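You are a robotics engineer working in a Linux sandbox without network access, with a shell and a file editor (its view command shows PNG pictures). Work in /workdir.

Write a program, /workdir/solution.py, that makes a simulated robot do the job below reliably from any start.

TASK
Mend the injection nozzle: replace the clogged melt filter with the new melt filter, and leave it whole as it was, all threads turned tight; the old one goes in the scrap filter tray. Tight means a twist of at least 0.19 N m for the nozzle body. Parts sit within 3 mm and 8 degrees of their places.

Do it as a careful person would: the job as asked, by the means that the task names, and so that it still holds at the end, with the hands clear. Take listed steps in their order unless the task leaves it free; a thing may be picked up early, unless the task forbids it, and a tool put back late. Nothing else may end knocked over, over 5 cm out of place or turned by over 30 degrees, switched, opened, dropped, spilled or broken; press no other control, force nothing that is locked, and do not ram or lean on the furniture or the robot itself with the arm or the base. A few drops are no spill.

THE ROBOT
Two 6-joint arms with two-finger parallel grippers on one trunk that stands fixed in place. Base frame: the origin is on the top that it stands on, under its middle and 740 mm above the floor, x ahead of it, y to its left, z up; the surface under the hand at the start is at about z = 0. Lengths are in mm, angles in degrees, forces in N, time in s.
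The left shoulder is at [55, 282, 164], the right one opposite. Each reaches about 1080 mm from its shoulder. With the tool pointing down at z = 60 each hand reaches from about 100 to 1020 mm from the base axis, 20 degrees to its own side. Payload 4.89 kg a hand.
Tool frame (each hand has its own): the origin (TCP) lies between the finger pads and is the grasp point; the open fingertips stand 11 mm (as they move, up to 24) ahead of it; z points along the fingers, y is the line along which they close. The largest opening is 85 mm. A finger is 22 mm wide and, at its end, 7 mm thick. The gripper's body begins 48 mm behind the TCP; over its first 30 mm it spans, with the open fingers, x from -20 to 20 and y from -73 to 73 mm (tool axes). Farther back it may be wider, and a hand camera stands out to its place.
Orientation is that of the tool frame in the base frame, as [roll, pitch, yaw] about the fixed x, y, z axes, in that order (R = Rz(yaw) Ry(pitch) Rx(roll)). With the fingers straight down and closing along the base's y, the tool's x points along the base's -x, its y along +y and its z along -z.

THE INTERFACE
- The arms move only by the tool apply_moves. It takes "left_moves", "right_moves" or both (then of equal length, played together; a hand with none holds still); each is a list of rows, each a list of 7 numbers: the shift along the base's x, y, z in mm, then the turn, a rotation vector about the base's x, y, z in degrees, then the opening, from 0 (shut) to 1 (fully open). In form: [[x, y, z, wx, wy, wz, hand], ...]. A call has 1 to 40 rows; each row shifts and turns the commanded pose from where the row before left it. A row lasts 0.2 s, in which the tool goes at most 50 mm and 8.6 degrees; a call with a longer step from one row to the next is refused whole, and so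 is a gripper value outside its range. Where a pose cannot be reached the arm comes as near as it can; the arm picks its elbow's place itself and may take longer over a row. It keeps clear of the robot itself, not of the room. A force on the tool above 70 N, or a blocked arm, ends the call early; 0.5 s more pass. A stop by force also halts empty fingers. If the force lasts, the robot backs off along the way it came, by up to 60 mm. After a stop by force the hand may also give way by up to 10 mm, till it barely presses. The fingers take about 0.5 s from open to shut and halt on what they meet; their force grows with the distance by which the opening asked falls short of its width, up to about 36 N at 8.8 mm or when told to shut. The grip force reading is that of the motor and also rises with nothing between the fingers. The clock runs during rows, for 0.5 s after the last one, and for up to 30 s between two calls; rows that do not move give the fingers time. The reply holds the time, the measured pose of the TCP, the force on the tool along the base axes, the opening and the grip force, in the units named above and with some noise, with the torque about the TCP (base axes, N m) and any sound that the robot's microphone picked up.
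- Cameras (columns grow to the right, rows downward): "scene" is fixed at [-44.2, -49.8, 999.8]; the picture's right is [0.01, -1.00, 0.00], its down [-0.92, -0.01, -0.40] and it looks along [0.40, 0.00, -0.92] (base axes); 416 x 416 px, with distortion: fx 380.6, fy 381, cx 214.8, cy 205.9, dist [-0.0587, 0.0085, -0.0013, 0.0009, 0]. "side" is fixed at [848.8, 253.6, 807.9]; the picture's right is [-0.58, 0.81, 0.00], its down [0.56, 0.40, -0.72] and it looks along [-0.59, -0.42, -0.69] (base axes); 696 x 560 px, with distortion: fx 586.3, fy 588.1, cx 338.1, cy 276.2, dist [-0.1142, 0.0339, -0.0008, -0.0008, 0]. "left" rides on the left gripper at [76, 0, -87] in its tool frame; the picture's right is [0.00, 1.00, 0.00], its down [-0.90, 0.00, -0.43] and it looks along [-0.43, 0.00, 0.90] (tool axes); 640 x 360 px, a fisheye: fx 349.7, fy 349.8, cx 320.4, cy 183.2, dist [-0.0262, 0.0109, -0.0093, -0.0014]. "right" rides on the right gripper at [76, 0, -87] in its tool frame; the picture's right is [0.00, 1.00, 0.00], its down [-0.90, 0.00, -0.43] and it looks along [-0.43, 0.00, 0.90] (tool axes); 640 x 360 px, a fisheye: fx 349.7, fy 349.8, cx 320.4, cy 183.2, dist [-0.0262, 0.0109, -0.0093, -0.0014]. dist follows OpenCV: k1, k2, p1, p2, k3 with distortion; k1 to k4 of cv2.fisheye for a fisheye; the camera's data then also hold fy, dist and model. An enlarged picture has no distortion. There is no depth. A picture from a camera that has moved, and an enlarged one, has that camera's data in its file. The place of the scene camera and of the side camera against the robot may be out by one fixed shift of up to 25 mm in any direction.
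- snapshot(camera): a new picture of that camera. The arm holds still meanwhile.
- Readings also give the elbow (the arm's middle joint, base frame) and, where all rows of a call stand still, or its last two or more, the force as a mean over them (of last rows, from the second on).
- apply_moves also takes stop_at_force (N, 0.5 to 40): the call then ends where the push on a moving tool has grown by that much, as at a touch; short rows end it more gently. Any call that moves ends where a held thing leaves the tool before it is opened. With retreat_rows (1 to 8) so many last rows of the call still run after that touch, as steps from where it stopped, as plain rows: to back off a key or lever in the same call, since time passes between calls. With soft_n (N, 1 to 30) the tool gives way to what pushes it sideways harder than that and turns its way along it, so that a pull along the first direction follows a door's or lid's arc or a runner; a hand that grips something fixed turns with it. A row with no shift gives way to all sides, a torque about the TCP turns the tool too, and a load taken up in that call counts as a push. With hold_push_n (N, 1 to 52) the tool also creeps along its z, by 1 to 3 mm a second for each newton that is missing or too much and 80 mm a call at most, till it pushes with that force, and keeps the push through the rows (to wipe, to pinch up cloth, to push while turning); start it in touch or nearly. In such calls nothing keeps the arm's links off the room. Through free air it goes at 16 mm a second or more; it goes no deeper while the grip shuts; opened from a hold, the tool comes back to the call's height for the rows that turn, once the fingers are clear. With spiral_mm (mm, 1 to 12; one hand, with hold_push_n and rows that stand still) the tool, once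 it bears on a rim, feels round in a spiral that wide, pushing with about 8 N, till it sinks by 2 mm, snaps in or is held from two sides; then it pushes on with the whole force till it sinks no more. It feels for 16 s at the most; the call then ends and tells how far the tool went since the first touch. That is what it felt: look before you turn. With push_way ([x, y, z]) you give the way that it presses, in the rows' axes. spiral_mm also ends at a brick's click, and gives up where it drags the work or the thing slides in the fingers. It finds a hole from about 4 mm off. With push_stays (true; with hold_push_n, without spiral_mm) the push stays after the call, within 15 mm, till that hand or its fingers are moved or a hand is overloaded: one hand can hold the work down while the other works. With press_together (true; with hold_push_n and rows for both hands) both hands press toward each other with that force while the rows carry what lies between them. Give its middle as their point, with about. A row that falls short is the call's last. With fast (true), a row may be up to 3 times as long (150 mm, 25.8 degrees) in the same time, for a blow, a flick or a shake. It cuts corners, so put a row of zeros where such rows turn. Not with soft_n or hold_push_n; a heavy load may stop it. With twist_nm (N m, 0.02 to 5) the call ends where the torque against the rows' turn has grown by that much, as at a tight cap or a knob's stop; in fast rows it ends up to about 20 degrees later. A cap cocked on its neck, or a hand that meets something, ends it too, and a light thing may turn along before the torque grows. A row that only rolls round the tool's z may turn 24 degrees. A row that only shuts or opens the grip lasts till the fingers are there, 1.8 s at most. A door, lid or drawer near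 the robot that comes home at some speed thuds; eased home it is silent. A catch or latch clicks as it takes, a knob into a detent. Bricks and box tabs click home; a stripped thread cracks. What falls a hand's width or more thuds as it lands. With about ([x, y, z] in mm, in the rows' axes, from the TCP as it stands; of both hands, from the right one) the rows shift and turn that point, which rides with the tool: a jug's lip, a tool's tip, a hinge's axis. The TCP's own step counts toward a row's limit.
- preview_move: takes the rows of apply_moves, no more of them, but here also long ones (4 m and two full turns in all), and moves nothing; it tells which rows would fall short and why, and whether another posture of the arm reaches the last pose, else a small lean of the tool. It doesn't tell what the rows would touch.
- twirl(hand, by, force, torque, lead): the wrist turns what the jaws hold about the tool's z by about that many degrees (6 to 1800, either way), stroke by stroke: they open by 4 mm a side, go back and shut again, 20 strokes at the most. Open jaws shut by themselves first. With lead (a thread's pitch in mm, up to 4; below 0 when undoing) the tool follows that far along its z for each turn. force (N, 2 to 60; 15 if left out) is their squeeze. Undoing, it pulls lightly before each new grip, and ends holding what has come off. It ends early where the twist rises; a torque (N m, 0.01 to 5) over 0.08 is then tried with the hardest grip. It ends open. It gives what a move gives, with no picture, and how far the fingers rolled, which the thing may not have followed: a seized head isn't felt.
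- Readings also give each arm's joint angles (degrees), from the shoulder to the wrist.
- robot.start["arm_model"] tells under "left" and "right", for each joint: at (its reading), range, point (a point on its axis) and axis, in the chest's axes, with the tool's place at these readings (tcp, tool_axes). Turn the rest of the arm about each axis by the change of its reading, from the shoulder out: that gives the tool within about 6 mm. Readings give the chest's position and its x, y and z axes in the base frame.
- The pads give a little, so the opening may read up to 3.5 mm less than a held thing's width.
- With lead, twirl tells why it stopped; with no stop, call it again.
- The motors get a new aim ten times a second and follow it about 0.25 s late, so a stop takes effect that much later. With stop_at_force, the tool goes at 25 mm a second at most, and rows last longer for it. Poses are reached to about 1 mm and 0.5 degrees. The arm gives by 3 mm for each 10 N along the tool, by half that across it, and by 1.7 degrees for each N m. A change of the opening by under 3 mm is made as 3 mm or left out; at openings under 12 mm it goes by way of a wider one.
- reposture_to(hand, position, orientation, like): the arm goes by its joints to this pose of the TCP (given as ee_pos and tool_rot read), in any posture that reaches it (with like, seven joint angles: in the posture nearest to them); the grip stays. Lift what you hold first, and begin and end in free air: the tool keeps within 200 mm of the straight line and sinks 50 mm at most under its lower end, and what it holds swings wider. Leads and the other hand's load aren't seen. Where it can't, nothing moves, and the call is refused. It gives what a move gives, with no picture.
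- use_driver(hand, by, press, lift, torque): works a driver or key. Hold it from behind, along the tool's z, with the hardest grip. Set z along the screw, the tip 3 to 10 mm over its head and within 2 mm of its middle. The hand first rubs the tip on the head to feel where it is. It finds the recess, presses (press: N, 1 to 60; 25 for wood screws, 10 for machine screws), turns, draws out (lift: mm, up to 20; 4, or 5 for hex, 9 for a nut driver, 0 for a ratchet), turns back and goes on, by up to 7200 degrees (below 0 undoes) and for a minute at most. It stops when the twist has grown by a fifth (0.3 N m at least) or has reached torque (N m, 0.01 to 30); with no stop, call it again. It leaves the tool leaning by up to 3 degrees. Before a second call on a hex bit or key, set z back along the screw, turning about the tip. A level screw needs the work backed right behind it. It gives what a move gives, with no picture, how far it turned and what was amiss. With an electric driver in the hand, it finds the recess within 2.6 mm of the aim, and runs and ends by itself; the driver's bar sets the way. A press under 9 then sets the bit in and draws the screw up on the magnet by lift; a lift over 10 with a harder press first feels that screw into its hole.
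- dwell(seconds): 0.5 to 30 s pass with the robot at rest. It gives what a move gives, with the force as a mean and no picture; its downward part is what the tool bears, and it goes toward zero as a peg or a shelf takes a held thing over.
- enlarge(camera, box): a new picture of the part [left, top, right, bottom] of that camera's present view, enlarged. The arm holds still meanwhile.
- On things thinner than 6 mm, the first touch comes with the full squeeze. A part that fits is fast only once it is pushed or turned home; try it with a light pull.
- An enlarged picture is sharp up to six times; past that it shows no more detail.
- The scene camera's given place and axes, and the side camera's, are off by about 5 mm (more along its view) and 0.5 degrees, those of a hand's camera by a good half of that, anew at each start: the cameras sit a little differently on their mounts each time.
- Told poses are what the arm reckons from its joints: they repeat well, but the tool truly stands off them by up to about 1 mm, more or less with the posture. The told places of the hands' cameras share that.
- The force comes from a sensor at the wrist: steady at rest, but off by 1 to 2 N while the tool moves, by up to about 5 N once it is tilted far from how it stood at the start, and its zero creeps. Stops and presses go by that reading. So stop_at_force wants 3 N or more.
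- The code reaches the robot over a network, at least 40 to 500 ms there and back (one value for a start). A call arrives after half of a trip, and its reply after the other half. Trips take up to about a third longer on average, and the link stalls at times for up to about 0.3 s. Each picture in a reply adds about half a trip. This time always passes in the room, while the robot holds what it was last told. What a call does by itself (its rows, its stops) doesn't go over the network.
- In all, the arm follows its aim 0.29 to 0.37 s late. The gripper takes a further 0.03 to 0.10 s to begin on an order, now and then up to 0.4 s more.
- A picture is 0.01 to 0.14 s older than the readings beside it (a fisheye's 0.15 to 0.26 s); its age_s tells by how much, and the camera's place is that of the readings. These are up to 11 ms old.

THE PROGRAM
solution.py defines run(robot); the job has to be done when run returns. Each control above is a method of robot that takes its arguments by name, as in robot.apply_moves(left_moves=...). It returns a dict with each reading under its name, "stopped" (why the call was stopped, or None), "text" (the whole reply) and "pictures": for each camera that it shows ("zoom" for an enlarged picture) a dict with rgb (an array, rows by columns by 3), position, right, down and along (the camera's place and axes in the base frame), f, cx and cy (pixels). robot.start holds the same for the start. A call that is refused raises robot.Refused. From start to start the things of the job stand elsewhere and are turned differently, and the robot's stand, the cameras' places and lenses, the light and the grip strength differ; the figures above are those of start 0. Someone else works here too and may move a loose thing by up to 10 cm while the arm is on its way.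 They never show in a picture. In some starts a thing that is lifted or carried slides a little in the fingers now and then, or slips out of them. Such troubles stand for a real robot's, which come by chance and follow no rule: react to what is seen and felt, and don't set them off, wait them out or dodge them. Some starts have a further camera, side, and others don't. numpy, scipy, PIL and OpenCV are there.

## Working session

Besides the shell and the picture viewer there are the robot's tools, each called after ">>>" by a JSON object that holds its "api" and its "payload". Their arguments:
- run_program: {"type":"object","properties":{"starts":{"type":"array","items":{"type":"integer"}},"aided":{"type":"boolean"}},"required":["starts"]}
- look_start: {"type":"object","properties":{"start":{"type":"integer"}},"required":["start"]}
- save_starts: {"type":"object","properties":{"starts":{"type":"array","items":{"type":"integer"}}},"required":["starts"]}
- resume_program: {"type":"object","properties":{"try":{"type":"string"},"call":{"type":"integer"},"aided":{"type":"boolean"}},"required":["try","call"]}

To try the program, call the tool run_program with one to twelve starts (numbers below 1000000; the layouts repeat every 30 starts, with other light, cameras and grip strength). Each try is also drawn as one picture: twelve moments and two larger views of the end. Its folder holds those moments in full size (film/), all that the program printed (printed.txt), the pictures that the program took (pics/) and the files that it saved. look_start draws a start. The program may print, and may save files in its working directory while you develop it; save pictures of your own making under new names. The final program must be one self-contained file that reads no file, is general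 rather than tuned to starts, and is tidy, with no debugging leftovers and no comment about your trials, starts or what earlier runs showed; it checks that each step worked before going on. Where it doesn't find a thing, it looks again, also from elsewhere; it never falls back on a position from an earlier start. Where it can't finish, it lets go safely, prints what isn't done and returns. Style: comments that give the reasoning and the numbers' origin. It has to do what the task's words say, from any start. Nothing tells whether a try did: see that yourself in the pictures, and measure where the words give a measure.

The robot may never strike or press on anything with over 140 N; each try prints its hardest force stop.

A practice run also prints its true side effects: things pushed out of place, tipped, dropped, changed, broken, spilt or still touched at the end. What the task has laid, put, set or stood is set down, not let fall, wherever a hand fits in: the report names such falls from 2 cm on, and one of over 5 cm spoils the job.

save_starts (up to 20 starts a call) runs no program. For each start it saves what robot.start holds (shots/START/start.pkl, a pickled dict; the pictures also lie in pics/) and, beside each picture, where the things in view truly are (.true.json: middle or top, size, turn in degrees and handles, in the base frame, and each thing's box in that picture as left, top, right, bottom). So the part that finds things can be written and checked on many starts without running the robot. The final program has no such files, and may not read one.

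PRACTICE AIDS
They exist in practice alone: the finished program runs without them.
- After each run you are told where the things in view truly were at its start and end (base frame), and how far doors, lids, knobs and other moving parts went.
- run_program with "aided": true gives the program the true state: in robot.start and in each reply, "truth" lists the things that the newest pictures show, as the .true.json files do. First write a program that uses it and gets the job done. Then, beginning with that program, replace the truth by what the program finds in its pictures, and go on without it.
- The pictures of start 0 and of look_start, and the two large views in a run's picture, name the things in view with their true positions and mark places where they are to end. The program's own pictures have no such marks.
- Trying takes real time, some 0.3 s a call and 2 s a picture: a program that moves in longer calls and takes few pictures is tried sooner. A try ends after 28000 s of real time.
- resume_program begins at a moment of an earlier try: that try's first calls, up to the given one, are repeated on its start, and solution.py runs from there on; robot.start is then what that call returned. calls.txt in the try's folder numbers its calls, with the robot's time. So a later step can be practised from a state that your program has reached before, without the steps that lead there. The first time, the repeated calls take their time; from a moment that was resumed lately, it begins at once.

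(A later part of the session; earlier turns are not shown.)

```bash
cd /workdir && cat src/f_look.py src/z_dev.py src/z_res.py
```

```text
class Looking(Cell):
    """Finding the things and measuring where they are."""

    def survey(self):
        """Find everything. The hands stay high until the tall things are known."""
        self.floor = 280.0  # the leaflet stands 265 mm high
        self.find_fixture(self.first_sight())
        found, score = find_pattern(self.overview, BLOCK, self.plate, 340, np.arange(0, 180, 20), 10)
        self.block = found if score > 0.6 else None
        self.find_tray(self.overview, self.plate, 450)
        self.search(self.new, placed([0, 0, 0], self.plate), 340, self.overview)

    def first_sight(self):
        """Place the fixture roughly and choose the working hand; returns the view that showed it."""
        for view in self.table_views():
            self.plate, score = find_pattern([view], PLATE, (550, 0), 540, np.arange(0, 180, 20))
            if score > 0.45:
                tray, score = find_pattern([view], TRAY, self.plate, 450, np.arange(0, 180, 30), 20)
                middle = (self.plate + tray if score > 0.45 else 2 * self.plate)[:2] / 2
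                # The hand nearer to fixture and tray works; the left one, if there is little between them.
                self.hands.sort(key=lambda hand: np.linalg.norm(middle + (0, 80) - hand.shoulder[:2]))
                return view
        raise Failed("the fixture is not in sight")

    def find_fixture(self, first):
        """Look at the fixture from two heights, which gives its place, the hand camera's error and an overview."""
        hand, rough = self.hands[0], self.plate[:2]
        self.overview, close = [], []
        for _ in self.circle(300):
            self.overview.append(hand.glance())
            if not close:
                self.plate, score = find_pattern(self.overview, PLATE, rough, 70, np.arange(0, 180, 10), 8)
                if score < 0.45:
                    raise Failed("the fixture is not where it seemed to be")
            close.append(self.fixture_view())
        first.origin[:2] += self.plate[:2] - rough  # a fixed camera may be out by 25 mm
        self.find_leaflet(first)
        for part in (self.band, self.body, self.old):
            part.stand(self.plate, part.seat)
        self.floor = 100.0  # only low things are left to find

        close += [self.fixture_view() for _ in self.circle(195)]
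        hand.trim, self.plate, misfit = fit_camera(close, self.plate, self.body.top[2])
        log("calibrated", hand.side, hand.trim, self.plate, misfit)
        if misfit > 0.8:
            raise Failed("the views of the fixture do not agree")
        for part in (self.band, self.body, self.old):
            part.stand(self.plate, part.seat)
        for view in self.overview:
            view.retrim(hand.trim)
        self.band.yaw, score = terminal_yaw(close, self.band.foot)
        log("terminal", self.band.yaw, score)
        if score < 0.25:
            self.find_terminal()

    def table_views(self):
        """Views of the whole table: those of the start, then fresh ones from the raised hands and past them."""
        pictures = self.robot.start["pictures"]
        yield from (View(pictures[name]) for name in ("scene", "side") if name in pictures)
        for hand in self.hands:
            ahead, _, aside, _ = hand.rests()
            for pose in (ahead, ahead + (0, 0, 0, 160, 0), aside):
                self.travel(hand, pose)
                yield hand.glance()
        yield View(self.robot.snapshot(camera="scene")["pictures"]["scene"])

    def circle(self, z):
        """Take the working hand to three poses over the fixture, a third of a turn apart."""
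        hand = self.hands[0]
        back = hand.shoulder[:2] - self.plate[:2]
        spots = [(*(self.plate[:2] + back / np.linalg.norm(back) * d), z) for d in (0, 25, 50, 80)]
        sense = 1 if hand.pose[3] < hand.heading(hand.pose) else -1
        options = [[(*spot, hand.heading(spot) + sense * yaw, 0) for yaw in (-120, 0, 120)] for spot in spots]
        for pose in self.choose(hand, options, hand.tool()):
            self.travel(hand, pose)
            yield pose

    def fixture_view(self):
        return self.hands[0].close_up(placed(np.vstack([SCREWS, 130 * UP]), self.plate), 18)

    def look_at(self, point, distances, swing=0):
        """Bring a hand to face a point from one of these distances, and return that hand."""
        for hand in self.hands:
            options = np.concatenate([backed(hand.facing(point, [tilt], swing), distance)
                                      for tilt in TILTS for distance in distances])
            try:
                self.travel(hand, self.choose(hand, options[:, None], hand.tool())[0])
                return hand
            except NoRoom:
                continue
        raise NoRoom("neither hand can look at (%.0f, %.0f)" % (point[0], point[1]))

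    def lookouts(self, centre):
        """Fresh pictures from over a place, twice, and then from a ring round it."""
        for aside in [(0, 0, 0)] * 2 + [turn("z", a) @ (200, 0, 0) for a in range(0, 360, 60)]:
            try:
                yield [self.look_at(np.add((centre[0], centre[1], 0), aside), (220, 300), swing=150).glance()]
            except NoRoom:
                continue

    def find_leaflet(self, fixed):
        """The leaflet is only an obstacle: if it shows from nowhere, there is none in the way."""
        views = list(self.overview)
        for more in itertools.chain([[]], self.lookouts(self.plate)):
            views += more
            leaflet, score = max((find_pattern(some, LEAFLET, self.plate, 420, np.arange(0, 360, 10), 20)
                                  for some in (views + [fixed], views)),  # an arm may hide it from the fixed camera
                                 key=lambda found: found[1])
            log("leaflet", leaflet, score)
            if score > 0.55:
                self.leaflet = leaflet
                return

    def find_tray(self, views, centre, reach):
        for views in itertools.chain([views], self.lookouts(centre)):
            tray, score = find_pattern(views, TRAY, centre, reach, np.arange(0, 180, 30), 20)
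            log("tray", tray, score)
            if score > 0.45:
                self.tray = tray
                return
        raise Failed("the scrap tray is not in sight")

    def find_terminal(self):
        """Go round the band until its terminal shows."""
        band = self.band
        for _ in range(4):
            hand = self.look_at(band.top, (110, 170, 240), swing=110)
            band.yaw, score = terminal_yaw([hand.close_up([band.foot, band.top], 35)], band.foot)
            log("terminal", band.yaw, score)
            if score > 0.3:
                return
        raise Failed("the band's terminal is not in sight")

    def candidates(self, part, views, centre, reach):
        """Likely middles of a part, standing or lying, in wide views; the best first."""
        spots = np.stack(np.meshgrid(centre[0] + span(reach, 3), centre[1] + span(reach, 3), part.width / 2), -1)[:, :, 0]
        busy, foreign = np.zeros((2, *spots.shape[:2]), bool)
        for view in views:
            for solid in self.obstacles():
                view.hide(solid.balls(10), 7)
            # The table is plain, so only spots with edges near them need be tried.
            edges = cv2.blur(np.linalg.norm(view.edges(1), axis=2) * view.clear, (25, 25))
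            busy |= view.read(edges, view.pixels(spots)) > 1.3 * np.median(edges[view.clear > 0])
            foreign |= shown([view], "foreign", spots) > 0.5
        found = [np.zeros((0, 6))]
        for where, height, slants in ((busy, part.height / 2, [(0, 90)]),
                                      (busy & foreign, part.width / 2, grid(np.arange(0, 360, 15), [0]))):
            middles = at_height(spots[where], height)
            for _ in range(3):  # what would be inside a thing may be on top of it
                middles[self.distance(middles - (0, 0, height - 3)) < 0, 2] += 6
            poses = np.array([(*middle, *slant) for middle in middles[self.distance(middles) > 0.3 * part.width]
                              for slant in slants])
            if len(poses):
                scores = part.scores(views, poses, 1.2)
                doubt = 0.004 * (poses[:, 2] - height)  # the fixture's screws pass for a filter on top of it
                found.append(np.column_stack([poses, (scores.mean(0) + scores.max(0)) / 2 - doubt]))
        found = np.vstack(found)
        found = found[found[:, 5] > 0.1]
        return peaks(found, found[:, 5], 3, 30) if len(found) else []

    def likely_places(self, part, centre, reach, views):
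        """Where to look closely for a part: back on the fixture if it was lost there, then what wide views suggest."""
        if centre[2] > 35 and np.linalg.norm(centre[:2] - self.plate[:2]) < 25:
            yield placed([0, 0, part.rest + part.height / 2], self.plate)
        for views in itertools.chain([views] if views else [], self.lookouts(centre)):
            for pose in self.candidates(part, views, centre, reach):
                log("candidate", pose)
                yield pose[:3]
            reach += 30

    def search(self, part, centre, reach, views=None):
        """Find a part that may be anywhere within reach of a place, and see how it rests."""
        self.floor, part.foot, part.lost_at, tried = 0.0, None, centre, []
        for hand in self.hands:
            self.draw_back(hand, 170)
        self.floor = 100.0  # over any part that stands on the table
        for place in self.likely_places(part, centre, reach, views):
            tried.append(place)
            if sum(np.linalg.norm(place - other) < 10 for other in tried) <= 2 and self.inspect(part, place):
                self.floor = 0.0
                return self.find_terminal() if part is self.band and not part.lying else None
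        raise Failed("the %s is not in sight" % part.name)

    def inspect(self, part, middle):
        """Look at a place from two sides, and note the part's pose if it is there."""
        try:
            views = [self.look_at(middle, (140, 190, 260), swing).close_up([middle], part.height / 2 + 30)
                     for swing in (0, 150)]
        except NoRoom:
            return False
        pose, score = part.fit(views, middle, propped=self.distance(middle) < part.height / 2 + 10)
        log("found", part.name, pose, score)
        twins = [other for other in (self.old, self.new) if other.foot is not None and other.width == part.width]
        if score < 0.27 or any(np.linalg.norm((other.middle - pose[:3])[:2]) < 14 for other in twins):
            return False
        pose[4] *= abs(pose[4]) > 7  # that little is noise
        part.foot, part.axis = part.feet_and_axes(pose)
        # Heights are seen to about 3 mm only, so a part that is near a known one is taken to be at it.
        over = part.middle[2] - part.width / 2 if part.lying else part.foot[2]
        if self.mounted(part) and not part.lying and over < part.rest + 6:
            part.stand(self.plate, part.rest)
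        elif over < 7:
            part.foot[2] += TRAY_FLOOR * self.in_tray(part) - over
        return True

    def measure(self, hand, part):
        """Look closely where a part should stand; if it is there, correct its place and yaw."""
        mounted = self.mounted(part)
        reach = 5 if mounted else 10
        view = hand.close_up([part.foot, part.top], part.radius + reach + 4)
        foot, score = part.upright.find(view, part.foot, reach)
        log("measured", part.name, foot, score, "off", foot - part.foot, "sight", (foot - view.origin)[:2] / (view.origin - part.top)[2])
        if score < 0.3:
            return False
        if not mounted:
            part.foot = foot
        if part is self.band:
            yaw, score = terminal_yaw([view], foot)
            log("terminal", yaw, score, "was", part.yaw)
            part.yaw = yaw if score > 0.3 else part.yaw
        if part is self.body:
            yaw, score = hexagon_yaw(view, foot)
            log("hexagon", yaw, score, "was", part.yaw % 60)
            part.yaw += wrap(yaw - part.yaw, 60) if score > 0.3 else 0
        return True


# ---- development logging
import pickle, time as _time, traceback
np.set_printoptions(precision=1, suppress=True, linewidth=200)
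LOG = []
class Spy:
    def __init__(s, robot):
        s._r = robot; s.start = robot.start; s.Refused = robot.Refused; s.n = 0; s.truth = {}; s.t = 0; s.last = None
        s.take(robot.start)
    def take(s, r):
        t = r.get('truth')
        if isinstance(t, dict): t = t.get('things', t)
        if t:
            s.fresh = {x['name']: x for x in t}
            s.truth.update(s.fresh)
        s.t = r.get('time', s.t)
    def __getattr__(s, name):
        f = getattr(s._r, name)
        def call(**kw):
            s.n += 1
            r = f(**kw); s.take(r)
            extra = [l for l in r['text'].split('\n') if l and not l.startswith(('left_', 'right_', 'chest', 'time', 'right joints', 'left joints', 'stopped in', 'every row', 'head pan', 'hardest press'))]
            if name not in ('snapshot', 'enlarge'):
                s.last = r
                if extra: print('   #%d' % s.n, name, [e[:200] for e in extra], file=FULL)
                if r.get('stopped') and 'was asked' not in r['stopped'] and 'amount asked' not in r['stopped']: print('   #%d' % s.n, 'STOP', r['stopped'][:130], file=FULL)
            else:
                h = [h for h in JOB.hands if h.side == kw['camera']]; h = h[0] if h else JOB.hands[0]
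                LOG.append(dict(n=s.n, name=name, trim=h.trim.copy(), side=h.side, pose=h.pose.copy(), axes=h.axes.copy(), width=h.width, load=h.grip and h.grip.part.name, truth=dict(s.truth), plate=JOB.plate, tray=JOB.tray, leaflet=JOB.leaflet, block=JOB.block, parts={p.name: (p.foot, p.axis, p.yaw) for p in JOB.parts}, by=[f.name for f in traceback.extract_stack()[-7:-1]]))
            return r
        return call
NAMES = {'heater band': 'heater band', 'nozzle body': 'nozzle body', 'new filter': 'new melt filter', 'clogged filter': 'clogged melt filter', 'leaflet': 'nozzle leaflet', 'tray': 'scrap', 'terminal': 'heater band', 'hexagon': 'nozzle body'}
def log(*what):
    sp = SPY
    txt = ' '.join('%.2f' % w if isinstance(w, (float, np.floating)) else str(np.round(w, 2) if isinstance(w, np.ndarray) else w)[:90] for w in what)
    for w in what[:2]:
        if isinstance(w, str) and w in NAMES and what[0] in ('measured', 'leaflet', 'tray', 'terminal', 'hexagon', 'found') and NAMES[w] in sp.truth:
            t = sp.truth[NAMES[w]]; txt += '   TRUE%s %s yaw %s tilt %s' % ('' if NAMES[w] in sp.fresh else '(old)', t.get('centre', t.get('top')), t.get('yaw'), t.get('tilt'))
    print('#%d t=%.0f %s' % (sp.n, sp.t, txt), file=FULL); FULL.flush()
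    if what[0] == 'FAILED': print('#%d' % sp.n, txt)
_init = Job.__init__
def _init2(self, robot):
    global JOB
    _init(self, robot); JOB = self
Job.__init__ = _init2
import copy, os
def save_state(job, step):
    if 'overview' in job.__dict__ and not os.path.exists('overview.pkl'):
        pickle.dump([(v.data, v.origin, v.axes, v.clear) for v in job.overview], open('overview.pkl', 'wb'))
    def plain(o, skip=()):
        return {k: v for k, v in o.__dict__.items() if k not in ('robot', 'overview', 'hands', 'parts', 'band', 'body', 'old', 'new', 'upright', 'side_on', 'grip', 'part') + skip}
    S = dict(step=step, job=plain(job), parts=[plain(p) for p in job.parts], hands=[(plain(h, ('lens',)), h.grip and (h.grip.part.name, plain(h.grip))) for h in job.hands])
    STATES[SPY.n] = copy.deepcopy(S); pickle.dump(STATES, open('states.pkl', 'wb'))
STATES = {}
_recover = Job.recover
def _recover2(self):
    save_state(self, CURRENT[0]); return _recover(self)
Job.recover = _recover2
CURRENT = [None]
_persist = Job.persist
def _persist2(self, step):
    CURRENT[0] = step.__name__; log('STEP', step.__name__); return _persist(self, step)
Job.persist = _persist2
_run = run
def run(robot):
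    global FULL, SPY
    FULL = open('log.txt', 'w'); LOG.clear(); STATES.clear()
    t0 = _time.time(); SPY = Spy(robot)
    try:
        _run(SPY)
    except Exception:
        traceback.print_exc(); traceback.print_exc(file=FULL)
    print('END calls %d t=%.0f real %.0f cpu %.0f MB %d' % (SPY.n, SPY.t, _time.time() - t0, _time.process_time(), __import__('resource').getrusage(0).ru_maxrss // 1024), file=FULL); FULL.close()
    pickle.dump(LOG, open('log.pkl', 'wb'))


# ---- resume from a saved state
import json
def _load(f):
    c = json.load(open(f.replace('.png', '.json')))
    for k in ('position', 'right', 'down', 'along'): c[k] = np.array(c[k], float)
    c['rgb'] = cv2.imread(f)[:, :, ::-1].copy(); return c
def _run(robot):
    run_dir, n = open('/workdir/resume.txt').read().split()[:2]; n = int(n); run_dir = '/workdir/runs/' + run_dir
    now = robot.start
    robot.start = pickle.load(open('/workdir/shots/%d/start.pkl' % (int(run_dir.split('start')[1]) % 30), 'rb'))
    for side in ('left', 'right'): robot.start['pictures'][side] = _load(run_dir + '/pics/000_%s.png' % side)
    job = Job(robot); robot.n = n
    if os.path.exists(run_dir + '/states.pkl'):
        S = pickle.load(open(run_dir + '/states.pkl', 'rb'))[n]
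        job.__dict__.update(S['job'])
        for p, d in zip(job.parts, S['parts']): p.__dict__.update(d)
        job.hands.sort(key=lambda h: h.side != S['hands'][0][0]['side'])
        for h, (d, g) in zip(job.hands, S['hands']):
            h.__dict__.update(d); h.update(now)
            if g:
                h.grip = Grip.__new__(Grip); h.grip.__dict__.update(g[1]); h.grip.part = [p for p in job.parts if p.name == g[0]][0]
        job.overview = []
        for data, o, a, c in pickle.load(open(run_dir + '/overview.pkl', 'rb')):
            v = View(data); v.origin, v.axes, v.clear = o, a, c; job.overview.append(v)
        first = S['step']
    else:
        import glob
        L = pickle.load(open(run_dir + '/log.pkl', 'rb'))
        F = [f for f in sorted(glob.glob(run_dir + '/pics/*.png'), key=lambda f: int(f.split('/')[-1].split('_')[0])) if '/000_' not in f]
        e = [e for e in L if e['n'] > n][0]
        job.plate, job.tray, job.leaflet = e['plate'], e['tray'], e['leaflet']
        for p in job.parts: p.foot, p.axis, p.yaw = e['parts'][p.name]
        job.hands.sort(key=lambda h: h.side != e['side'])
        for h in job.hands: h.update(now)
        h = job.hands[0]; h.trim = e['trim']; h.opening = 85
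        job.overview = [View(_load(f), h.trim) for f, x in zip(F, L) if x['name'] == 'snapshot'][:3]
        job.block = find_pattern(job.overview, BLOCK, job.plate, 340, np.arange(0, 180, 20), 10)[0]
        for p in job.parts:
            if p.foot is None: p.lost_at = at_height(h.pose[:3], 0); first = 'screw_on_body' if p is job.body else 'fit_new_filter'
        T = [x for x in L if x['trim'].any()][0]['parts']; job.band_home = job.body_home = T['heater band'][2]
    steps = [s for s, _ in job.steps()]; steps = steps[[s.__name__ for s in steps].index(first):]
    exec(' '.join(open('/workdir/resume.txt').read().split(' ', 2)[2:]), globals(), locals())
    try:
        for step in steps: job.persist(step)
    except Failed as why:
        print('Not done:', why)
```

```bash
cd /workdir && cat src/b_flat.py src/c_round.py; cat edit.py; cat summ2.py; cat fake.py
```

```text
# Things known by their colours. A pattern is a list of (material, weight, points in the thing's axes).

def rectangle(half_u, half_v, z, step):
    """Points along the edge of a level rectangle."""
    u = np.linspace(-half_u, half_u, int(2 * half_u / step) + 2)
    v = np.linspace(-half_v, half_v, int(2 * half_v / step) + 2)[1:-1]
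    return np.vstack([grid(u, [-half_v, half_v], [z]), grid([-half_u, half_u], v, [z])])


def on_board(points):
    """From (across, down) on the leaflet's sheet to its own axes: 420 x 303 mm, leaning back 30 degrees."""
    across, down = np.asarray(points, float).T
    return np.column_stack([across - 210, 55 - 0.5 * down, 263 - 0.866 * down])


PLATE = [("teal", 1.0, rectangle(56, 36, 11, 18)),  # 124 x 84 mm, 11 mm thick
         ("table", 0.6, rectangle(74, 54, 0, 30)),
         ("teal", -0.6, rectangle(70, 50, 8, 24)),
         ("teal", -0.2, grid([-10, 10], [-10, 10], [50]))]
SCREWED = [("teal", 1.0, np.vstack([grid([-59, -45, 45, 59], [-32, 32], [12]), grid([-52, 52], [-39, -25, 25, 39], [12])])),
           ("teal", -1.0, grid([-54.5, -49.5, 49.5, 54.5], [-34.5, -29.5, 29.5, 34.5], [13])),
           ("teal", -0.5, rectangle(65, 45, 8, 20))]
TRAY = [("red", 1.0, np.vstack([rectangle(63, 43, 24, 20), rectangle(62, 42, 1, 20), rectangle(30, 15, 4, 30)])),
        ("red", -0.5, rectangle(73, 53, 12, 20))]  # 130 x 90 x 25 mm
BLOCK = [("paper", 1.0, np.vstack([rectangle(41, 16, 18, 10), grid([0], [-8, 0, 8], [18])])),  # 90 x 40 x 18 mm
         ("table", 0.7, rectangle(57, 32, 5, 16)),
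         ("paper", -0.5, rectangle(53, 28, 12, 16))]
DRAWINGS = on_board(np.vstack([[(35, 108), (119, 108), (77, 125), (176, 261), (248, 261), (212, 279)],
                               grid([297, 320, 376, 400], [204, 236, 268])]))  # the pictures of the teal plate
LEAFLET = [("teal", 0.3, DRAWINGS), ("paper", -0.4, DRAWINGS),
           ("paper", 0.8, on_board(np.vstack([grid([12, 142, 275], [55, 110, 160, 215, 285]),
                                              grid([408], [75, 115, 155]), grid([60, 170, 250], [190]),
                                              grid([310, 370], [15, 294]), grid([100, 180], [65])]))),
           ("paper", -0.3, on_board(np.vstack([grid([-12, 432], np.linspace(20, 290, 6)),
                                               grid(np.linspace(10, 410, 8), [-14, 320])]))),
           ("table", 0.3, on_board(grid(np.linspace(10, 410, 8), [325])))]


def shown(views, material, points):
    """How well points (rows, columns, 3) fit a material, over the views that show them."""
    total, count = 0.0, 0.0
    for view in views:
        uv = view.pixels(points)
        clear = view.read(view.clear, uv)
        total, count = total + clear * view.read(view.colour(material), uv), count + clear
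    return total / np.maximum(count, 1)


def pattern_score(views, pattern, poses):
    """Fit of a pattern at poses (x, y, yaw), about 1 where it is seen whole."""
    scores = []
    for part in np.array_split(poses, len(poses) // 5000 + 1):
        axes = turn("z", part[:, 2]).transpose(0, 2, 1).astype(np.float32)
        origin = (part * (1, 1, 0))[:, None].astype(np.float32)
        scores.append(sum(weight * shown(views, material, points.astype(np.float32) @ axes + origin).mean(1)
                          for material, weight, points in pattern))
    return np.concatenate(scores) / sum(max(weight, 0) for _, weight, _ in pattern)


def peaks(poses, scores, count, apart):
    """The best poses that lie well apart from each other."""
    found, scores = [], scores.copy()
    while len(found) < count and np.isfinite(scores.max()):
        found.append(poses[np.argmax(scores)])
        scores[np.linalg.norm(poses[:, :2] - found[-1][:2], axis=1) < apart] = -np.inf
    return found


def climb(score, pose, steps, rounds):
    """Search round a pose on ever finer grids; returns the best pose and its score."""
    steps = np.array(steps, float)
    for _ in range(rounds):
        poses = pose + grid(*[span(2 * s, s) if s else [0] for s in steps])
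        scores = score(poses)
        pose = poses[scores > scores.max() - 1e-4].mean(0)  # colour scores have flat tops
        steps /= 2
    return pose, float(scores.max())


def find_pattern(views, pattern, centre, reach, yaws, step=12):
    """Best (x, y, yaw) of a pattern within reach of a centre, and its score."""
    def score(poses):
        return pattern_score(views, pattern, poses)

    poses = grid(centre[0] + span(reach, step), centre[1] + span(reach, step), yaws)
    turn_step = (yaws[1] - yaws[0]) / 2
    return max((climb(score, pose, (step / 2, step / 2, turn_step), 3)
                for pose in peaks(poses, score(poses), 5, 3 * step)), key=lambda found: found[1])


# Round parts are known by their outlines, since polished metal takes on the colours around it.

class Outline:
    """The edges that a turned part shows.

    rings: (radius, height over the foot, facing), facing +1 or -1 for a rim that is seen whole from the
    top or from the foot, and 0 for one of which only the near half shows. walls: pairs of (radius, height).
    """

    def __init__(self, rings, walls=(), count=20):
        angles = (np.arange(count) + 0.5) * 2 * np.pi / count
        rows = [(r, h, a, facing, 0, 0) for r, h, facing in rings for a in angles]
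        rows += [(r, h, side, 0, 1, (b[0] - a[0]) / (b[1] - a[1])) for a, b in walls for side in (-1, 1)
                 for r, h in np.linspace(a, b, max(3, (b[1] - a[1]) // 4))]
        self.radius, self.height, self.angle, self.facing, wall, self.flare = np.array(rows, np.float32).T
        self.wall = wall > 0

    def score(self, view, feet, axes, blur):
        """Mean agreement (-1 to 1) of the picture's edges with the part, for each foot and axis; blur in mm."""
        feet, axes = (np.array(a, np.float32) for a in np.broadcast_arrays(feet, axes))
        blur *= view.scale(feet.mean(0) + axes.mean(0) * self.height.max())
        return np.concatenate([self.agreement(view, feet[i:i + 1000], axes[i:i + 1000], blur)
                               for i in range(0, len(feet), 1000)])

    def agreement(self, view, feet, axes, blur):
        sight = view.origin.astype(np.float32) - feet
        above = (sight * axes).sum(1, keepdims=True)
        near = sight - above * axes
        away = np.linalg.norm(near, axis=1, keepdims=True) + 1e-6
        near /= away
        side = np.cross(axes, near)
        grazing = (self.radius + self.flare * (above - self.height)) / away  # cosine of a wall's outline
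        angle = np.where(self.wall, self.angle * np.arccos(np.clip(grazing, -1, 1)), self.angle)
        cos, sin = np.cos(angle)[..., None], np.sin(angle)[..., None]
        axes, near, side = axes[:, None], near[:, None], side[:, None]
        outward = cos * near + sin * side
        points = feet[:, None] + self.height[:, None] * axes + self.radius[:, None] * outward
        tangents = np.where(self.wall[:, None], axes + self.flare[:, None] * outward, cos * side - sin * near)
        agreement, clear = view.along_edges(points, tangents, blur)
        seen = np.where(self.wall, np.abs(grazing) < 0.7,
                        (cos[..., 0] * away > self.radius) | (self.facing * (above - self.height) > 0))
        # What is out of sight is left out, but can make up only a third of the whole.
        clear *= seen
        return (agreement * clear).sum(1) / np.maximum(clear.sum(1), 0.67 * seen.sum(1) + 1)

    def find(self, view, foot, reach):
        """Foot of the standing part within reach of a guess, at the same height, and its score."""
        def score(feet, blur=0.3):
            return self.score(view, feet, UP, blur)

        feet = foot + grid(span(reach, 1), span(reach, 1), [0])
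        return max((climb(score, guess, (0.5, 0.5, 0), 3) for guess in peaks(feet, score(feet, 0.6), 4, 2.5)),
                   key=lambda found: found[1])


class Part:
    """One of the loose parts, in mm. It is gripped across its width, with the TCP at height grip over its foot,
    or round its waist when it lies. On the fixture its foot drops to height rest, and ends at height seat.

    A pose of a part is (x, y, z of its middle, compass direction and elevation of its axis).
    """

    def __init__(self, name, outlines, width, radius, height, grip, waist, rest, seat, reversible=False):
        self.name, (self.upright, self.side_on) = name, outlines
        self.width, self.radius, self.height = width, radius, height
        self.grip, self.waist, self.rest, self.seat, self.reversible = grip, waist, rest, seat, reversible
        self.foot = None  # None while it is held or lost
        self.lost_at = None
        self.axis = UP
        self.yaw = 0.0

    def stand(self, xy, z):
        self.foot, self.axis = np.array([xy[0], xy[1], z], float), UP

    @property
    def top(self):
        return self.foot + self.height * self.axis

    @property
    def lying(self):
        return self.axis[2] < 0.95

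    @property
    def middle(self):
        return self.foot + self.height / 2 * self.axis

    def solid(self):
        toward, lean = bearing(self.axis)
        return Solid(self.middle, (0, 0, self.height / 2), self.radius, turn("z", toward) @ turn("y", lean))

    def feet_and_axes(self, poses):
        toward, up = np.radians(poses[..., 3]), np.radians(poses[..., 4])
        axes = np.stack([np.cos(up) * np.cos(toward), np.cos(up) * np.sin(toward), np.sin(up)], -1)
        return poses[..., :3] - axes * self.height / 2, axes

    def scores(self, views, poses, blur):
        """Fit of poses, all standing or all lying, to each view."""
        feet, axes = self.feet_and_axes(poses)
        if poses[0, 4] == 90:
            return np.array([self.upright.score(view, feet, axes, blur) for view in views])
        # Any straight edge looks like a side of a lying part. But its back mirrors the ceiling, not the table.
        spine = feet[:, None] + axes[:, None] * np.linspace(0.1, 0.9, 7)[:, None] * self.height
        return np.array([self.side_on.score(view, feet, axes, blur) * shown([view], "foreign", spine).mean(1)
                         for view in views])

    def fit(self, views, middle, propped):
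        """The pose within about 15 mm of a guess that explains close-ups from two sides best, and its score.

        A part stands or lies flat on the table, unless it may be propped up on something.
        """
        compass = np.arange(0, 360, 15)
        kinds = [([(0, 90)], self.height / 2, (0, 0), 0), (grid(compass, [0]), self.width / 2, (2, 0.4), 0)]
        if propped:  # more freedom always fits a little better, hence the handicap
            kinds.append((grid(compass, [15, 35, 55]), None, (2, 2), 0.06))
        found = []
        for slants, height, slack, handicap in kinds:
            spots = (middle + grid(span(15, 5), span(15, 5), span(10, 5)) if propped
                     else at_height(middle + grid(span(18, 2), span(18, 2), [0]), height))
            poses = np.array([(*spot, *slant) for spot in spots for slant in slants])
            scores = self.scores(views, poses, 2).mean(0)
            for half in (poses[:, 3] < 180, poses[:, 3] >= 180):  # end for end, the body looks much alike
                for pose in peaks(poses[half], scores[half], 3, 4) if half.any() else []:
                    for step, blur in ((2.5, 1.6), (1.5, 1.0), (0.8, 0.5), (0.8, 0.5), (0.4, 0.3))[not propped:]:
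                        pose, _ = climb(lambda poses: self.scores(views, poses, blur).mean(0), pose,
                                        np.array([1, 1, 1 if propped else 0.5, *slack]) * step, 1)
                    found.append((pose, self.scores(views, pose[None], 0.3).min() - handicap))
        return max(found, key=lambda pair: pair[1])


TIP = Outline([(1.05, 90, 1), (3.4, 90, 1), (7.5, 84, 1)])
BODY = (Outline([(1.05, 90, 1), (3.4, 90, 1), (7.5, 84, 1), (17.5, 66, 0)], [((17.5, 26), (17.5, 62))]),
        Outline([(7.5, 84, 0), (17.5, 66, 0), (21.5, 0, -1)], [((17.5, 26), (17.5, 64)), ((17, 67), (4, 89))]))
BAND = [Outline([(21.4, 32, 1), (18.6, 32, 1), (21.5, 0.5, -1)], [((21.5, 3), (21.5, 29))])] * 2
FILTER = (Outline([(8, 46, 1), (9, 45, 1), (9, 1, -1)], [((9, 5), (9, 42))]),  # lying, it shows its ribs too
          Outline([(9, 45, 0), (9, 1, 0)], [((r, 7), (r, 39)) for r in (4, 8.5)], count=32))
SCREWS = grid([-52, 52], [-32, 32], [12.8])  # middles of the black heads in the plate's corners


def screw_centre(view, guess):
    """Pixel of a corner screw, the patch that is not teal, or None where it is hidden."""
    u, v = np.meshgrid(span(8.5, 0.2), span(8.5, 0.2))
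    radius = np.hypot(u, v)
    centre = np.array(guess, float)
    for _ in range(4):
        uv = view.pixels(centre + np.dstack([u, v, 0 * u]))
        redness = cv2.GaussianBlur(view.read(view.colour("redness"), uv), (0, 0), 1.5)
        paint, head = np.median(redness[(radius > 6.5) & (radius < 8.5)]), np.median(redness[radius < 3.5])
        if head - paint < 0.15 or view.read(view.clear, uv).min() < 1:
            return None
        patch = ramp((redness - paint) / (head - paint), 0.35, 0.65) * (radius < 7.5)
        centre[:2] += (patch * u).sum() / patch.sum(), (patch * v).sum() / patch.sum()
    if not 60 < patch.sum() * 0.04 < 105 or patch[radius > 6.5].mean() > 0.06:  # a 10 mm head covers 79 mm2
        return None
    return view.pixels(centre)


def fit_camera(views, plate, tip_height):
    """Camera correction and plate pose that explain the screws, and the tip, in close-ups from several poses."""
    sightings = []
    for view in views:
        rough, _ = find_pattern([view], SCREWED, plate, 14, plate[2] + span(6, 2), 2)
        sightings += [(view, screw, screw_centre(view, guess)) for screw, guess in zip(SCREWS, placed(SCREWS, rough))]
        if tip_height:
            foot, score = TIP.find(view, np.array([*rough[:2], tip_height - 90]), 8)
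            sightings.append((view, tip_height * UP, view.pixels(foot + 90 * UP) if score > 0.3 else None))
    sightings = [s for s in sightings if s[2] is not None]

    def misfit(x):
        for view in views:
            view.retrim(x[:6])
        points = placed([point for _, point, _ in sightings], x[6:])
        return np.array([(view.pixels(p) - uv) / view.scale(p) for (view, _, uv), p in zip(sightings, points)])

    if len(sightings) < 10:
        raise Failed("the fixture's screws cannot be made out")
    # Sightings are good to about 0.2 mm; a hand camera sits some 4 mm and 0.3 degrees off its told place.
    prior = np.array([4, 4, 6, 0.35, 0.35, 0.35])

    def errors(x):
        return np.concatenate([misfit(x).ravel() / 0.2, x[:6] / prior])

    def slopes(x):  # over wide steps, since the projection is in single precision
        return np.column_stack([(errors(x + step) - errors(x - step)) / 0.1 for step in 0.05 * np.eye(9)])

    x = least_squares(errors, np.concatenate([np.zeros(6), plate]), slopes, loss="soft_l1").x
    return x[:6], x[6:], float(np.median(np.linalg.norm(misfit(x), axis=1)))


def terminal_yaw(views, foot):
    """Direction of the white terminal on a band that stands at foot, and how clearly it shows."""
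    poses = grid([foot[0]], [foot[1]], np.arange(0, 360, 1.0))
    pattern = [("white", 1.0, grid([23, 25.5], [-4, -2, 0, 2, 4], [foot[2] + 23])),
               ("white", -1.0, grid([23, 25.5], [-10, -8, 8, 10], [foot[2] + 23]))]
    scores = pattern_score(views, pattern, poses)
    scores = np.convolve(np.tile(scores, 3), np.hanning(13) / 6, "same")[360:720]
    return float(np.argmax(scores)), float(scores.max())


def hexagon_yaw(view, foot):
    """Direction (0 to 60) of a corner of the upright body's hexagon, and how clearly it shows."""
    yaws = np.arange(0, 60, 0.5)
    faces = turn("z", yaws[:, None] + 30 + 60 * np.arange(6))
    spots = grid([20.5], [-9, -6, -3, 0, 3, 6, 9], [0.5, 21.5])  # a face is 23.7 mm wide and 22 mm high
    points = foot + spots @ faces.swapaxes(-1, -2)
    tangents = np.broadcast_to(faces[..., None, :, 1], points.shape)
    agreement, clear = view.along_edges(*(a.reshape(len(yaws), -1, 3) for a in (points, tangents)), 0.5 * view.scale(foot))
    # Faces that are turned to the camera show both edges, those at the sides only the upper one.
    facing = ((view.origin - points) * faces[..., None, :, 0]).sum(-1) / np.linalg.norm((view.origin - foot)[:2])
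    seen = clear * ramp(facing + 0.8 * (spots[:, 2] > 1), 0.1, 0.4).reshape(len(yaws), -1)
    scores = (agreement * seen).sum(1) / (seen.sum(1) + 1)
    scores = np.convolve(np.tile(scores, 3), np.hanning(13) / 6, "same")[len(yaws):-len(yaws)]
    return float(yaws[np.argmax(scores)]), float(scores.max())
def sub(p,pairs):
    s=open(p).read()
    for a,b in pairs:
        assert s.count(a)==1,(p,s.count(a),a)
        s=s.replace(a,b)
    open(p,'w').write(s)
def between(p,a,b,new):
    s=open(p).read(); i=s.index(a); j=s.index(b,i) if b else len(s)
    open(p,'w').write(s[:i]+new+s[j:])
import sys,glob,re
for d in sorted(sum((glob.glob('runs/%s*'%a) for a in sys.argv[1:]),[])):
    L=open(d+'/log.txt').read().split('\n')
    print('==',d,L[-2][:60])
    out=[]
    for l in L:
        if re.search('FAILED|leant|out of reach|Error|left the tool|thud|crack|force on the tool',l): print('    ',l[:200])
        m=re.search(r'lowered (\w+ \w+) (-?[\d.]+)',l)
        if m: out.append('%s %.1f'%(m[1][:2],float(m[2])))
        m=re.search(r'spiral (-?[\d.]+)',l)
        if m: out.append('sp %.1f'%float(m[1]))
        m=re.search(r'(tight|band yaw) (.*)',l)
        if m and 'FAILED' not in l: out.append(m[0])
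    print('   ',', '.join(out))
    sc={}
    for l in L:
        m=re.search(r'(measured|found) (\w+ \w+) \[.*?\] (-?[\d.]+)',l)
        if m: sc.setdefault(m[1][0]+':'+m[2][:2],[]).append(float(m[3]))
    rooms=[float(m[1]) for l in L if (m:=re.search(r' room (-?[\d.]+)',l))]
    print('    min scores',{k:min(v) for k,v in sc.items()},'min room',min(rooms) if rooms else None)
"""Planner test: kinematic fake robot, vision replaced by the truth."""
import sys,pickle,time,numpy as np
from dv import things
src=''.join(open(f'/workdir/src/{f}.py').read() for f in ('a_base','b_flat','c_round','d_arm','e_cell','f_look','g_job'))
exec(src)
np.set_printoptions(precision=0,suppress=True,linewidth=200)
OUT=[]
def log(*a): OUT.append(a)
class Fake:
    class Refused(Exception): pass
    def __init__(s,n):
        s.start=pickle.load(open(f'/workdir/shots/{n}/start.pkl','rb')); s.r={k:v for k,v in s.start.items() if k!='pictures'}; s.r['stopped']=None; s.rows=0; s.calls=0
    def apply_moves(s,**kw):
        side='left' if 'left_moves' in kw else 'right'; s.calls+=1
        p=np.array(s.r[side+'_ee_pos'],float); R=Rotation.from_euler('xyz',s.r[side+'_tool_rot'],degrees=True)
        for row in kw[side+'_moves']:
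            assert np.linalg.norm(row[:3])<=50 and (np.linalg.norm(row[3:6])<=8.6 or (abs(row[5])<=24 and row[3]==row[4]==0)),row
            p+=row[:3]; R=Rotation.from_rotvec(row[3:6],degrees=True)*R; s.rows+=1
        s.r[side+'_ee_pos']=p; s.r[side+'_tool_rot']=R.as_euler('xyz',degrees=True)
        s.r[side+'_width']=row[6]*85 if row[6]>0 else s.next_width
        s.r[side+'_wrist_torque']=[0,0,0.4 if row[6]==0 and 'twist_nm' not in kw and len(kw[side+'_moves'])==6 else 0]
        s.turned=getattr(s,'turned',0)-(sum(r[5] for r in kw[side+'_moves']) if 'twist_nm' in kw else 0)
        s.r['stopped']='twist' if 'twist_nm' in kw and s.turned>1000 else None
        return dict(s.r)
    def preview_move(s,**kw): return {'text':'ok'}
class TableView:
    pass
class J(Job):
    def __init__(s,robot,T,moved):
        super().__init__(robot); s.T=T; s.moved=moved
    def survey(s):
        T=s.T; s.floor=280
        s.plate=np.array([*T['nozzle body']['centre'][:2],T['nozzle body']['yaw']],float)
        tray=np.array([*T['scrap']['top'][:2],T['scrap']['yaw']],float); tray[:2]+=s.moved[2:]
        middle=(s.plate[:2]+tray[:2])/2
        s.hands.sort(key=lambda hand: np.linalg.norm(middle + (0, 80) - hand.shoulder[:2]))
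        list(s.circle(300)); L=T['nozzle leaflet']
        s.leaflet=np.array([*L['centre'][:2],L['yaw']],float); s.leaflet=np.array([*placed([0,2,0],s.leaflet)[:2],L['yaw']])
        for part in (s.band,s.body,s.old): part.stand(s.plate,part.seat)
        s.floor=100; list(s.circle(195)); s.tray=tray; s.band.yaw=T['heater band']['yaw']-90
        s.new.stand(np.add(T['new melt filter']['centre'][:2],s.moved[:2]),0)
        s.look_at(s.new.top,(90,150,240)); s.floor=0; s.overview=[None]
        global JOB; JOB=s
        s.block=np.array([*(s.plate[:2]+((-10,-200) if s.plate[0]<500 else (10,200))),90])
    def measure(s,hand,part): return True
    def shut_on(s,hand,part,grasp):
        s.robot.next_width=part.width; log('grasp',hand.side,part.name,grasp); return super().shut_on(hand,part,grasp)
    def lower(s,hand,z,force):
        hand.follow([hand.pose-(0,0,hand.grip.foot(hand.pose)[2]-z,0,0)],5); log('place',hand.side,hand.grip.part.name,hand.pose); return 0
def shown(views,material,points):
    p=points.astype(float)+5*UP
    return (JOB.distance(p)>0)*(p[...,0]<1100)*1.0
Hand.glance=lambda s:None
def find_pattern(v,p,c,*a): return c,1
def pattern_score(*a): return [1]
def one(n,moved=np.zeros(4),verbose=False):
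    OUT.clear(); r=Fake(n); j=J(r,things(n),moved); t=time.time(); res='ok'
    try:
        for step in [j.find_things]+[s for s,_ in j.steps()]: j.persist(step)
    except Failed as e: res='FAIL '+str(e)
    tr=[o for o in OUT if o[0]=='travel']
    print(n,moved if moved.any() else '',res,j.hands[0].side,'rows',r.rows,'cpu %.0f'%(time.time()-t),'min room %.0f'%min(o[4] for o in tr),'max tries',max(o[8] for o in tr),'waits',sum(o[10]>0 for o in tr),
          'tilts',[int(round(o[3][4])) for o in OUT if o[0]=='place'],[o[1:] for o in OUT if o[0]=='FAILED'][:3],flush=True)
    if verbose:
        for o in OUT:
            if o[0] not in('undo','do up','took','lifted'): print('   ',*[('%.0f'%x if isinstance(x,float) else x) for x in o])
if __name__=='__main__':
    for n in (map(int,sys.argv[1:]) if len(sys.argv)>1 else range(30)): one(n,verbose=len(sys.argv)>1)
```

```bash
cd /workdir && ls runs | tail -30; grep -n "terminal\|band yaw\|hexagon\|tight\|lowered\|spiral" runs/027_start32/log.txt | cut -c1-220
```

```text
020_start9
021_start14
022_start14
023_start11
024_start11
025_start0
025_start12
025_start13
025_start14
025_start15
025_start16
025_start17
025_start19
025_start20
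025_start21
025_start41
025_start5
026_start11
027_start22
027_start23
027_start24
027_start25
027_start26
027_start27
027_start28
027_start29
027_start32
027_start38
027_start43
027_start44
10:#21 t=29 terminal 180.00 0.50   TRUE [247.0, 10.0, 78.0] yaw -90.0 tilt 0
19:#31 t=46 terminal 181.00 0.82 was 180.00   TRUE [247.0, 10.0, 78.0] yaw -90.0 tilt 0
24:#41 t=71 lowered heater band 0.20 [265.6 144.6  26.2  14.4   0.2] [ 1.1 -1.1  0.2] 42.70 True
26:#44 t=75 terminal 195.00 0.81 was 195.20   TRUE [262.0, 144.0, 16.0] yaw -76.0 tilt 0
30:#48 t=83 hexagon 59.50 0.54 was 0.00   TRUE [250.0, 10.0, 85.0] yaw -90.0 tilt 0
42:#74 t=148 lowered nozzle body 0.60 [ 54.9 129.7  63.6  11.8  -0.1] [ 0.9 -0.5 -4.8] 34.30 True
44:#77 t=152 hexagon 22.00 0.54 was 27.90   TRUE [55.0, 130.0, 45.0] yaw -68.0 tilt 0
52:#91 t=172 lowered clogged filter 14.30 [162.8 176.1  61.9  38.6  -0.3] [-0.1 -0.7  0.1] 17.50 True
60:#107 t=194 lowered new filter 0.20 [250.    9.4  85.7  27.2  -0.3] [ 0.7 -0.4 -0.1] 17.80 True
65:#114 t=202 hexagon 21.50 0.53 was 22.00   TRUE [55.0, 130.0, 45.0] yaw -68.0 tilt 0
78:#136 t=234 hexagon 30.00 0.52 was 21.50   TRUE [58.0, 141.0, 45.0] yaw -61.0 tilt 0
82:#146 t=252 lowered nozzle body 9.50 [249.6  10.2 118.3 -23.5  -0.2] [ 0.6 -0.5 -3.5] 34.60 True
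85:#147 t=257 spiral -0.70 [ 1.2 -0.9 -0.7  0.3 -0. ] [ 0.6 -0.8 -3.8]
87:#150 t=261 hexagon 51.00 0.61 was 53.80   TRUE [250.0, 10.0, 91.0] yaw -100.0 tilt 0
90:#154 t=267 hexagon 51.50 0.55 was 51.00   TRUE [250.0, 10.0, 91.0] yaw -100.0 tilt 0
103:#182 t=337 hexagon 55.50 0.56 was 54.60   TRUE [250.0, 10.0, 85.0] yaw -97.0 tilt 0
104:#182 t=337 tight 0.33
108:#186 t=342 terminal 195.00 0.79 was 195.00   TRUE [262.0, 144.0, 16.0] yaw -76.0 tilt 0
112:#197 t=363 lowered heater band 0.20 [250.2   9.4  88.5   0.2  -0.3] [-0.4 -0.3 -0.1] 42.70 True
114:#200 t=367 terminal 176.00 0.81 was 180.20   TRUE [247.0, 10.0, 78.0] yaw -96.0 tilt 0
115:#200 t=367 band yaw 176.00 180.00
```

```bash
cd /workdir && for d in runs/025_* runs/027_*; do echo == $d; grep "terminal" $d/log.txt | sed -e 's/TRUE.*yaw/TRUE yaw/' -e 's/tilt.*//' | cut -c1-100 | awk '{printf "%s | ", $0} END {print ""}' | sed -e 's/#[0-9]* t=[0-9]* terminal//g'; done
```

```text
== runs/025_start0
 180.00 0.52   TRUE yaw -90.0  |  181.00 0.83 was 180.00   TRUE yaw -90.0  |  165.00 0.73 was 165.30   TRUE yaw -106.0  |  165.00 0.73 was 165.00   TRUE yaw -106.0  |  161.00 0.57   TRUE yaw -108.0  |  162.00 0.02 was 161.00   TRUE yaw -108.0  |  179.00 0.17 was 179.70   TRUE yaw -88.0  | 
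== runs/025_start12
 357.00 0.54   TRUE yaw 90.0  |  0.00 0.98 was 357.00   TRUE yaw 90.0  |  1.00 0.90 was 0.90   TRUE yaw 92.0  |  1.00 0.89 was 1.00   TRUE yaw 92.0  |  1.00 0.63   TRUE yaw 91.0  |  0.00 0.90 was 1.00   TRUE yaw 91.0  |  0.00 0.98 was -2.70   TRUE yaw 89.0  | 
== runs/025_start13
 0.00 0.48   TRUE yaw 90.0  |  1.00 0.98 was 0.00   TRUE yaw 90.0  | 
== runs/025_start14
 180.00 0.42   TRUE yaw -90.0  |  180.00 0.57 was 180.00   TRUE yaw -90.0  | 
== runs/025_start15
 1.00 0.40   TRUE yaw 90.0  |  1.00 0.83 was 1.00   TRUE yaw 90.0  |  11.00 0.84 was 11.60   TRUE yaw 101.0  |  11.00 0.85 was 11.00   TRUE yaw 101.0  |  3.00 0.89 was 1.00   TRUE yaw 92.0  | 
== runs/025_start16
 181.00 0.41   TRUE yaw -90.0  |  180.00 0.82 was 181.00   TRUE yaw -90.0  |  197.00 0.83 was 197.40   TRUE yaw -73.0  |  197.00 0.84 was 197.00   TRUE yaw -73.0  |  186.00 0.64 was 181.10   TRUE yaw -84.0  |  186.00 0.77 was 186.00   TRUE yaw -84.0  |  198.00 0.84 was 197.90   TRUE yaw -72.0  | #186 t=447 FAILED slide_on_band the heater band's terminal does not point as it did |  198.00 0.84 was 198.00   TRUE yaw -72.0  |  181.00 0.77 was 180.70   TRUE yaw -90.0  | 
== runs/025_start17
 180.00 0.46   TRUE yaw -90.0  |  180.00 0.58 was 180.00   TRUE yaw -90.0  |  183.00 0.75 was 183.10   TRUE yaw -87.0  |  183.00 0.76 was 183.00   TRUE yaw -87.0  |  184.00 0.49   TRUE yaw -84.0  |  186.00 0.73 was 184.00   TRUE yaw -84.0  |  180.00 0.58 was 179.90   TRUE yaw -90.0  | 
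== runs/025_start19
 179.00 0.52   TRUE yaw -90.0  |  179.00 0.73 was 179.00   TRUE yaw -90.0  |  183.00 0.90 was 182.90   TRUE yaw -86.0  |  183.00 0.90 was 183.00   TRUE yaw -86.0  |  180.00 0.74 was 178.90   TRUE yaw -90.0  | 
== runs/025_start20
 179.00 0.47   TRUE yaw -90.0  |  180.00 0.65 was 179.00   TRUE yaw -90.0  |  183.00 0.82 was 182.50   TRUE yaw -87.0  |  182.00 0.81 was 183.00   TRUE yaw -87.0  |  180.00 0.63 was 179.30   TRUE yaw -90.0  | 
== runs/025_start21
 180.00 0.52   TRUE yaw -90.0  |  180.00 0.82 was 180.00   TRUE yaw -90.0  |  177.00 0.87 was 176.80   TRUE yaw -93.0  |  177.00 0.83 was 177.00   TRUE yaw -93.0  |  180.00 0.71 was 179.90   TRUE yaw -90.0  | 
== runs/025_start41
 0.00 0.46   TRUE yaw 90.0  |  1.00 0.81 was 0.00   TRUE yaw 90.0  |  356.00 0.89 was -4.40   TRUE yaw 85.0  |  356.00 0.87 was 356.00   TRUE yaw 85.0  |  1.00 0.82 was 359.90   TRUE yaw 90.0  | 
== runs/025_start5
 1.00 0.46   TRUE yaw 90.0  |  1.00 0.71 was 1.00   TRUE yaw 90.0  |  354.00 0.86 was -5.90   TRUE yaw 83.0  |  354.00 0.88 was 354.00   TRUE yaw 83.0  |  2.00 0.68 was 360.70   TRUE yaw 91.0  | 
== runs/027_start22
 180.00 0.46   TRUE yaw -90.0  |  180.00 0.61 was 180.00   TRUE yaw -90.0  |  185.00 0.78 was 184.50   TRUE yaw -86.0  |  184.00 0.80 was 185.00   TRUE yaw -86.0  |  180.00 0.61 was 179.80   TRUE yaw -90.0  | 
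== runs/027_start23
 180.00 0.38   TRUE yaw -90.0  |  180.00 0.62 was 180.00   TRUE yaw -90.0  |  181.00 0.75 was 181.00   TRUE yaw -89.0  |  181.00 0.74 was 181.00   TRUE yaw -89.0  |  182.00 0.50 was 180.10   TRUE yaw -89.0  | 
== runs/027_start24
 181.00 0.41   TRUE yaw -90.0  |  181.00 0.76 was 181.00   TRUE yaw -90.0  |  194.00 0.85 was 198.00   TRUE yaw -77.0  |  194.00 0.85 was 194.00   TRUE yaw -77.0  |  179.00 0.59 was 179.80   TRUE yaw -91.0  | 
== runs/027_start25
 179.00 0.44   TRUE yaw -90.0  |  179.00 0.70 was 179.00   TRUE yaw -90.0  |  169.00 0.73 was 168.70   TRUE yaw -100.0  |  170.00 0.73 was 169.00   TRUE yaw -100.0  |  179.00 0.75 was 179.00   TRUE yaw -91.0  | 
== runs/027_start26
 179.00 0.48   TRUE yaw -90.0  |  180.00 0.83 was 179.00   TRUE yaw -90.0  |  165.00 0.69 was 165.30   TRUE yaw -105.0  |  165.00 0.69 was 165.00   TRUE yaw -105.0  |  179.00 0.89 was 178.70   TRUE yaw -91.0  | 
== runs/027_start27
 179.00 0.39   TRUE yaw -90.0  |  180.00 0.64 was 179.00   TRUE yaw -90.0  |  199.00 0.81 was 199.10   TRUE yaw -71.0  |  199.00 0.80 was 199.00   TRUE yaw -71.0  |  179.00 0.59 was 178.80   TRUE yaw -91.0  | 
== runs/027_start28
 180.00 0.50   TRUE yaw -90.0  |  179.00 0.97 was 180.00   TRUE yaw -90.0  |  172.00 0.83 was 171.50   TRUE yaw -97.0  |  172.00 0.82 was 172.00   TRUE yaw -97.0  |  180.00 0.97 was 180.00   TRUE yaw -89.0  | 
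== runs/027_start29
 180.00 0.42   TRUE yaw -90.0  |  180.00 0.94 was 180.00   TRUE yaw -90.0  |  171.00 0.78 was 170.70   TRUE yaw -100.0  |  171.00 0.78 was 171.00   TRUE yaw -100.0  |  180.00 0.95 was 180.10   TRUE yaw -91.0  | 
== runs/027_start32
 180.00 0.50   TRUE yaw -90.0  |  181.00 0.82 was 180.00   TRUE yaw -90.0  |  195.00 0.81 was 195.20   TRUE yaw -76.0  |  195.00 0.79 was 195.00   TRUE yaw -76.0  |  176.00 0.81 was 180.20   TRUE yaw -96.0  | 
== runs/027_start38
 180.00 0.39   TRUE yaw -90.0  |  179.00 0.71 was 180.00   TRUE yaw -90.0  |  178.00 0.83 was 177.00   TRUE yaw -92.0  |  179.00 0.83 was 178.00   TRUE yaw -92.0  |  179.00 0.68 was 180.00   TRUE yaw -91.0  | 
== runs/027_start43
 1.00 0.49   TRUE yaw 90.0  |  2.00 0.97 was 1.00   TRUE yaw 90.0  |  12.00 0.83 was 13.00   TRUE yaw 101.0  |  12.00 0.84 was 12.00   TRUE yaw 101.0  |  13.00 0.72   TRUE yaw 102.0  |  13.00 0.85 was 13.00   TRUE yaw 102.0  |  17.00 0.85 was 16.02   TRUE yaw 106.0  |  16.00 0.82 was 17.00   TRUE yaw 106.0  |  3.00 0.97 was 1.30   TRUE yaw 91.0  | 
== runs/027_start44
 181.00 0.47   TRUE yaw -90.0  |  180.00 0.87 was 181.00   TRUE yaw -90.0  |  192.00 0.82 was 192.00   TRUE yaw -78.0  |  192.00 0.82 was 192.00   TRUE yaw -78.0  |  193.00 0.65   TRUE yaw -74.0  |  195.00 0.78 was 193.00   TRUE yaw -74.0  |  194.00 0.78   TRUE yaw -74.0  |  196.00 0.72 was 194.00   TRUE yaw -74.0  |  194.00 0.70   TRUE yaw -74.0  |  196.00 0.74 was 194.00   TRUE yaw -74.0  |  194.00 0.69   TRUE yaw -74.0  |  196.00 0.74 was 194.00   TRUE yaw -74.0  |  194.00 0.74   TRUE yaw -74.0  |  196.00 0.74 was 194.00   TRUE yaw -74.0  |  195.00 0.79   TRUE yaw -74.0  |  196.00 0.74 was 195.00   TRUE yaw -74.0  |  194.00 0.71   TRUE yaw -74.0  |  196.00 0.73 was 194.00   TRUE yaw -74.0  | 
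```

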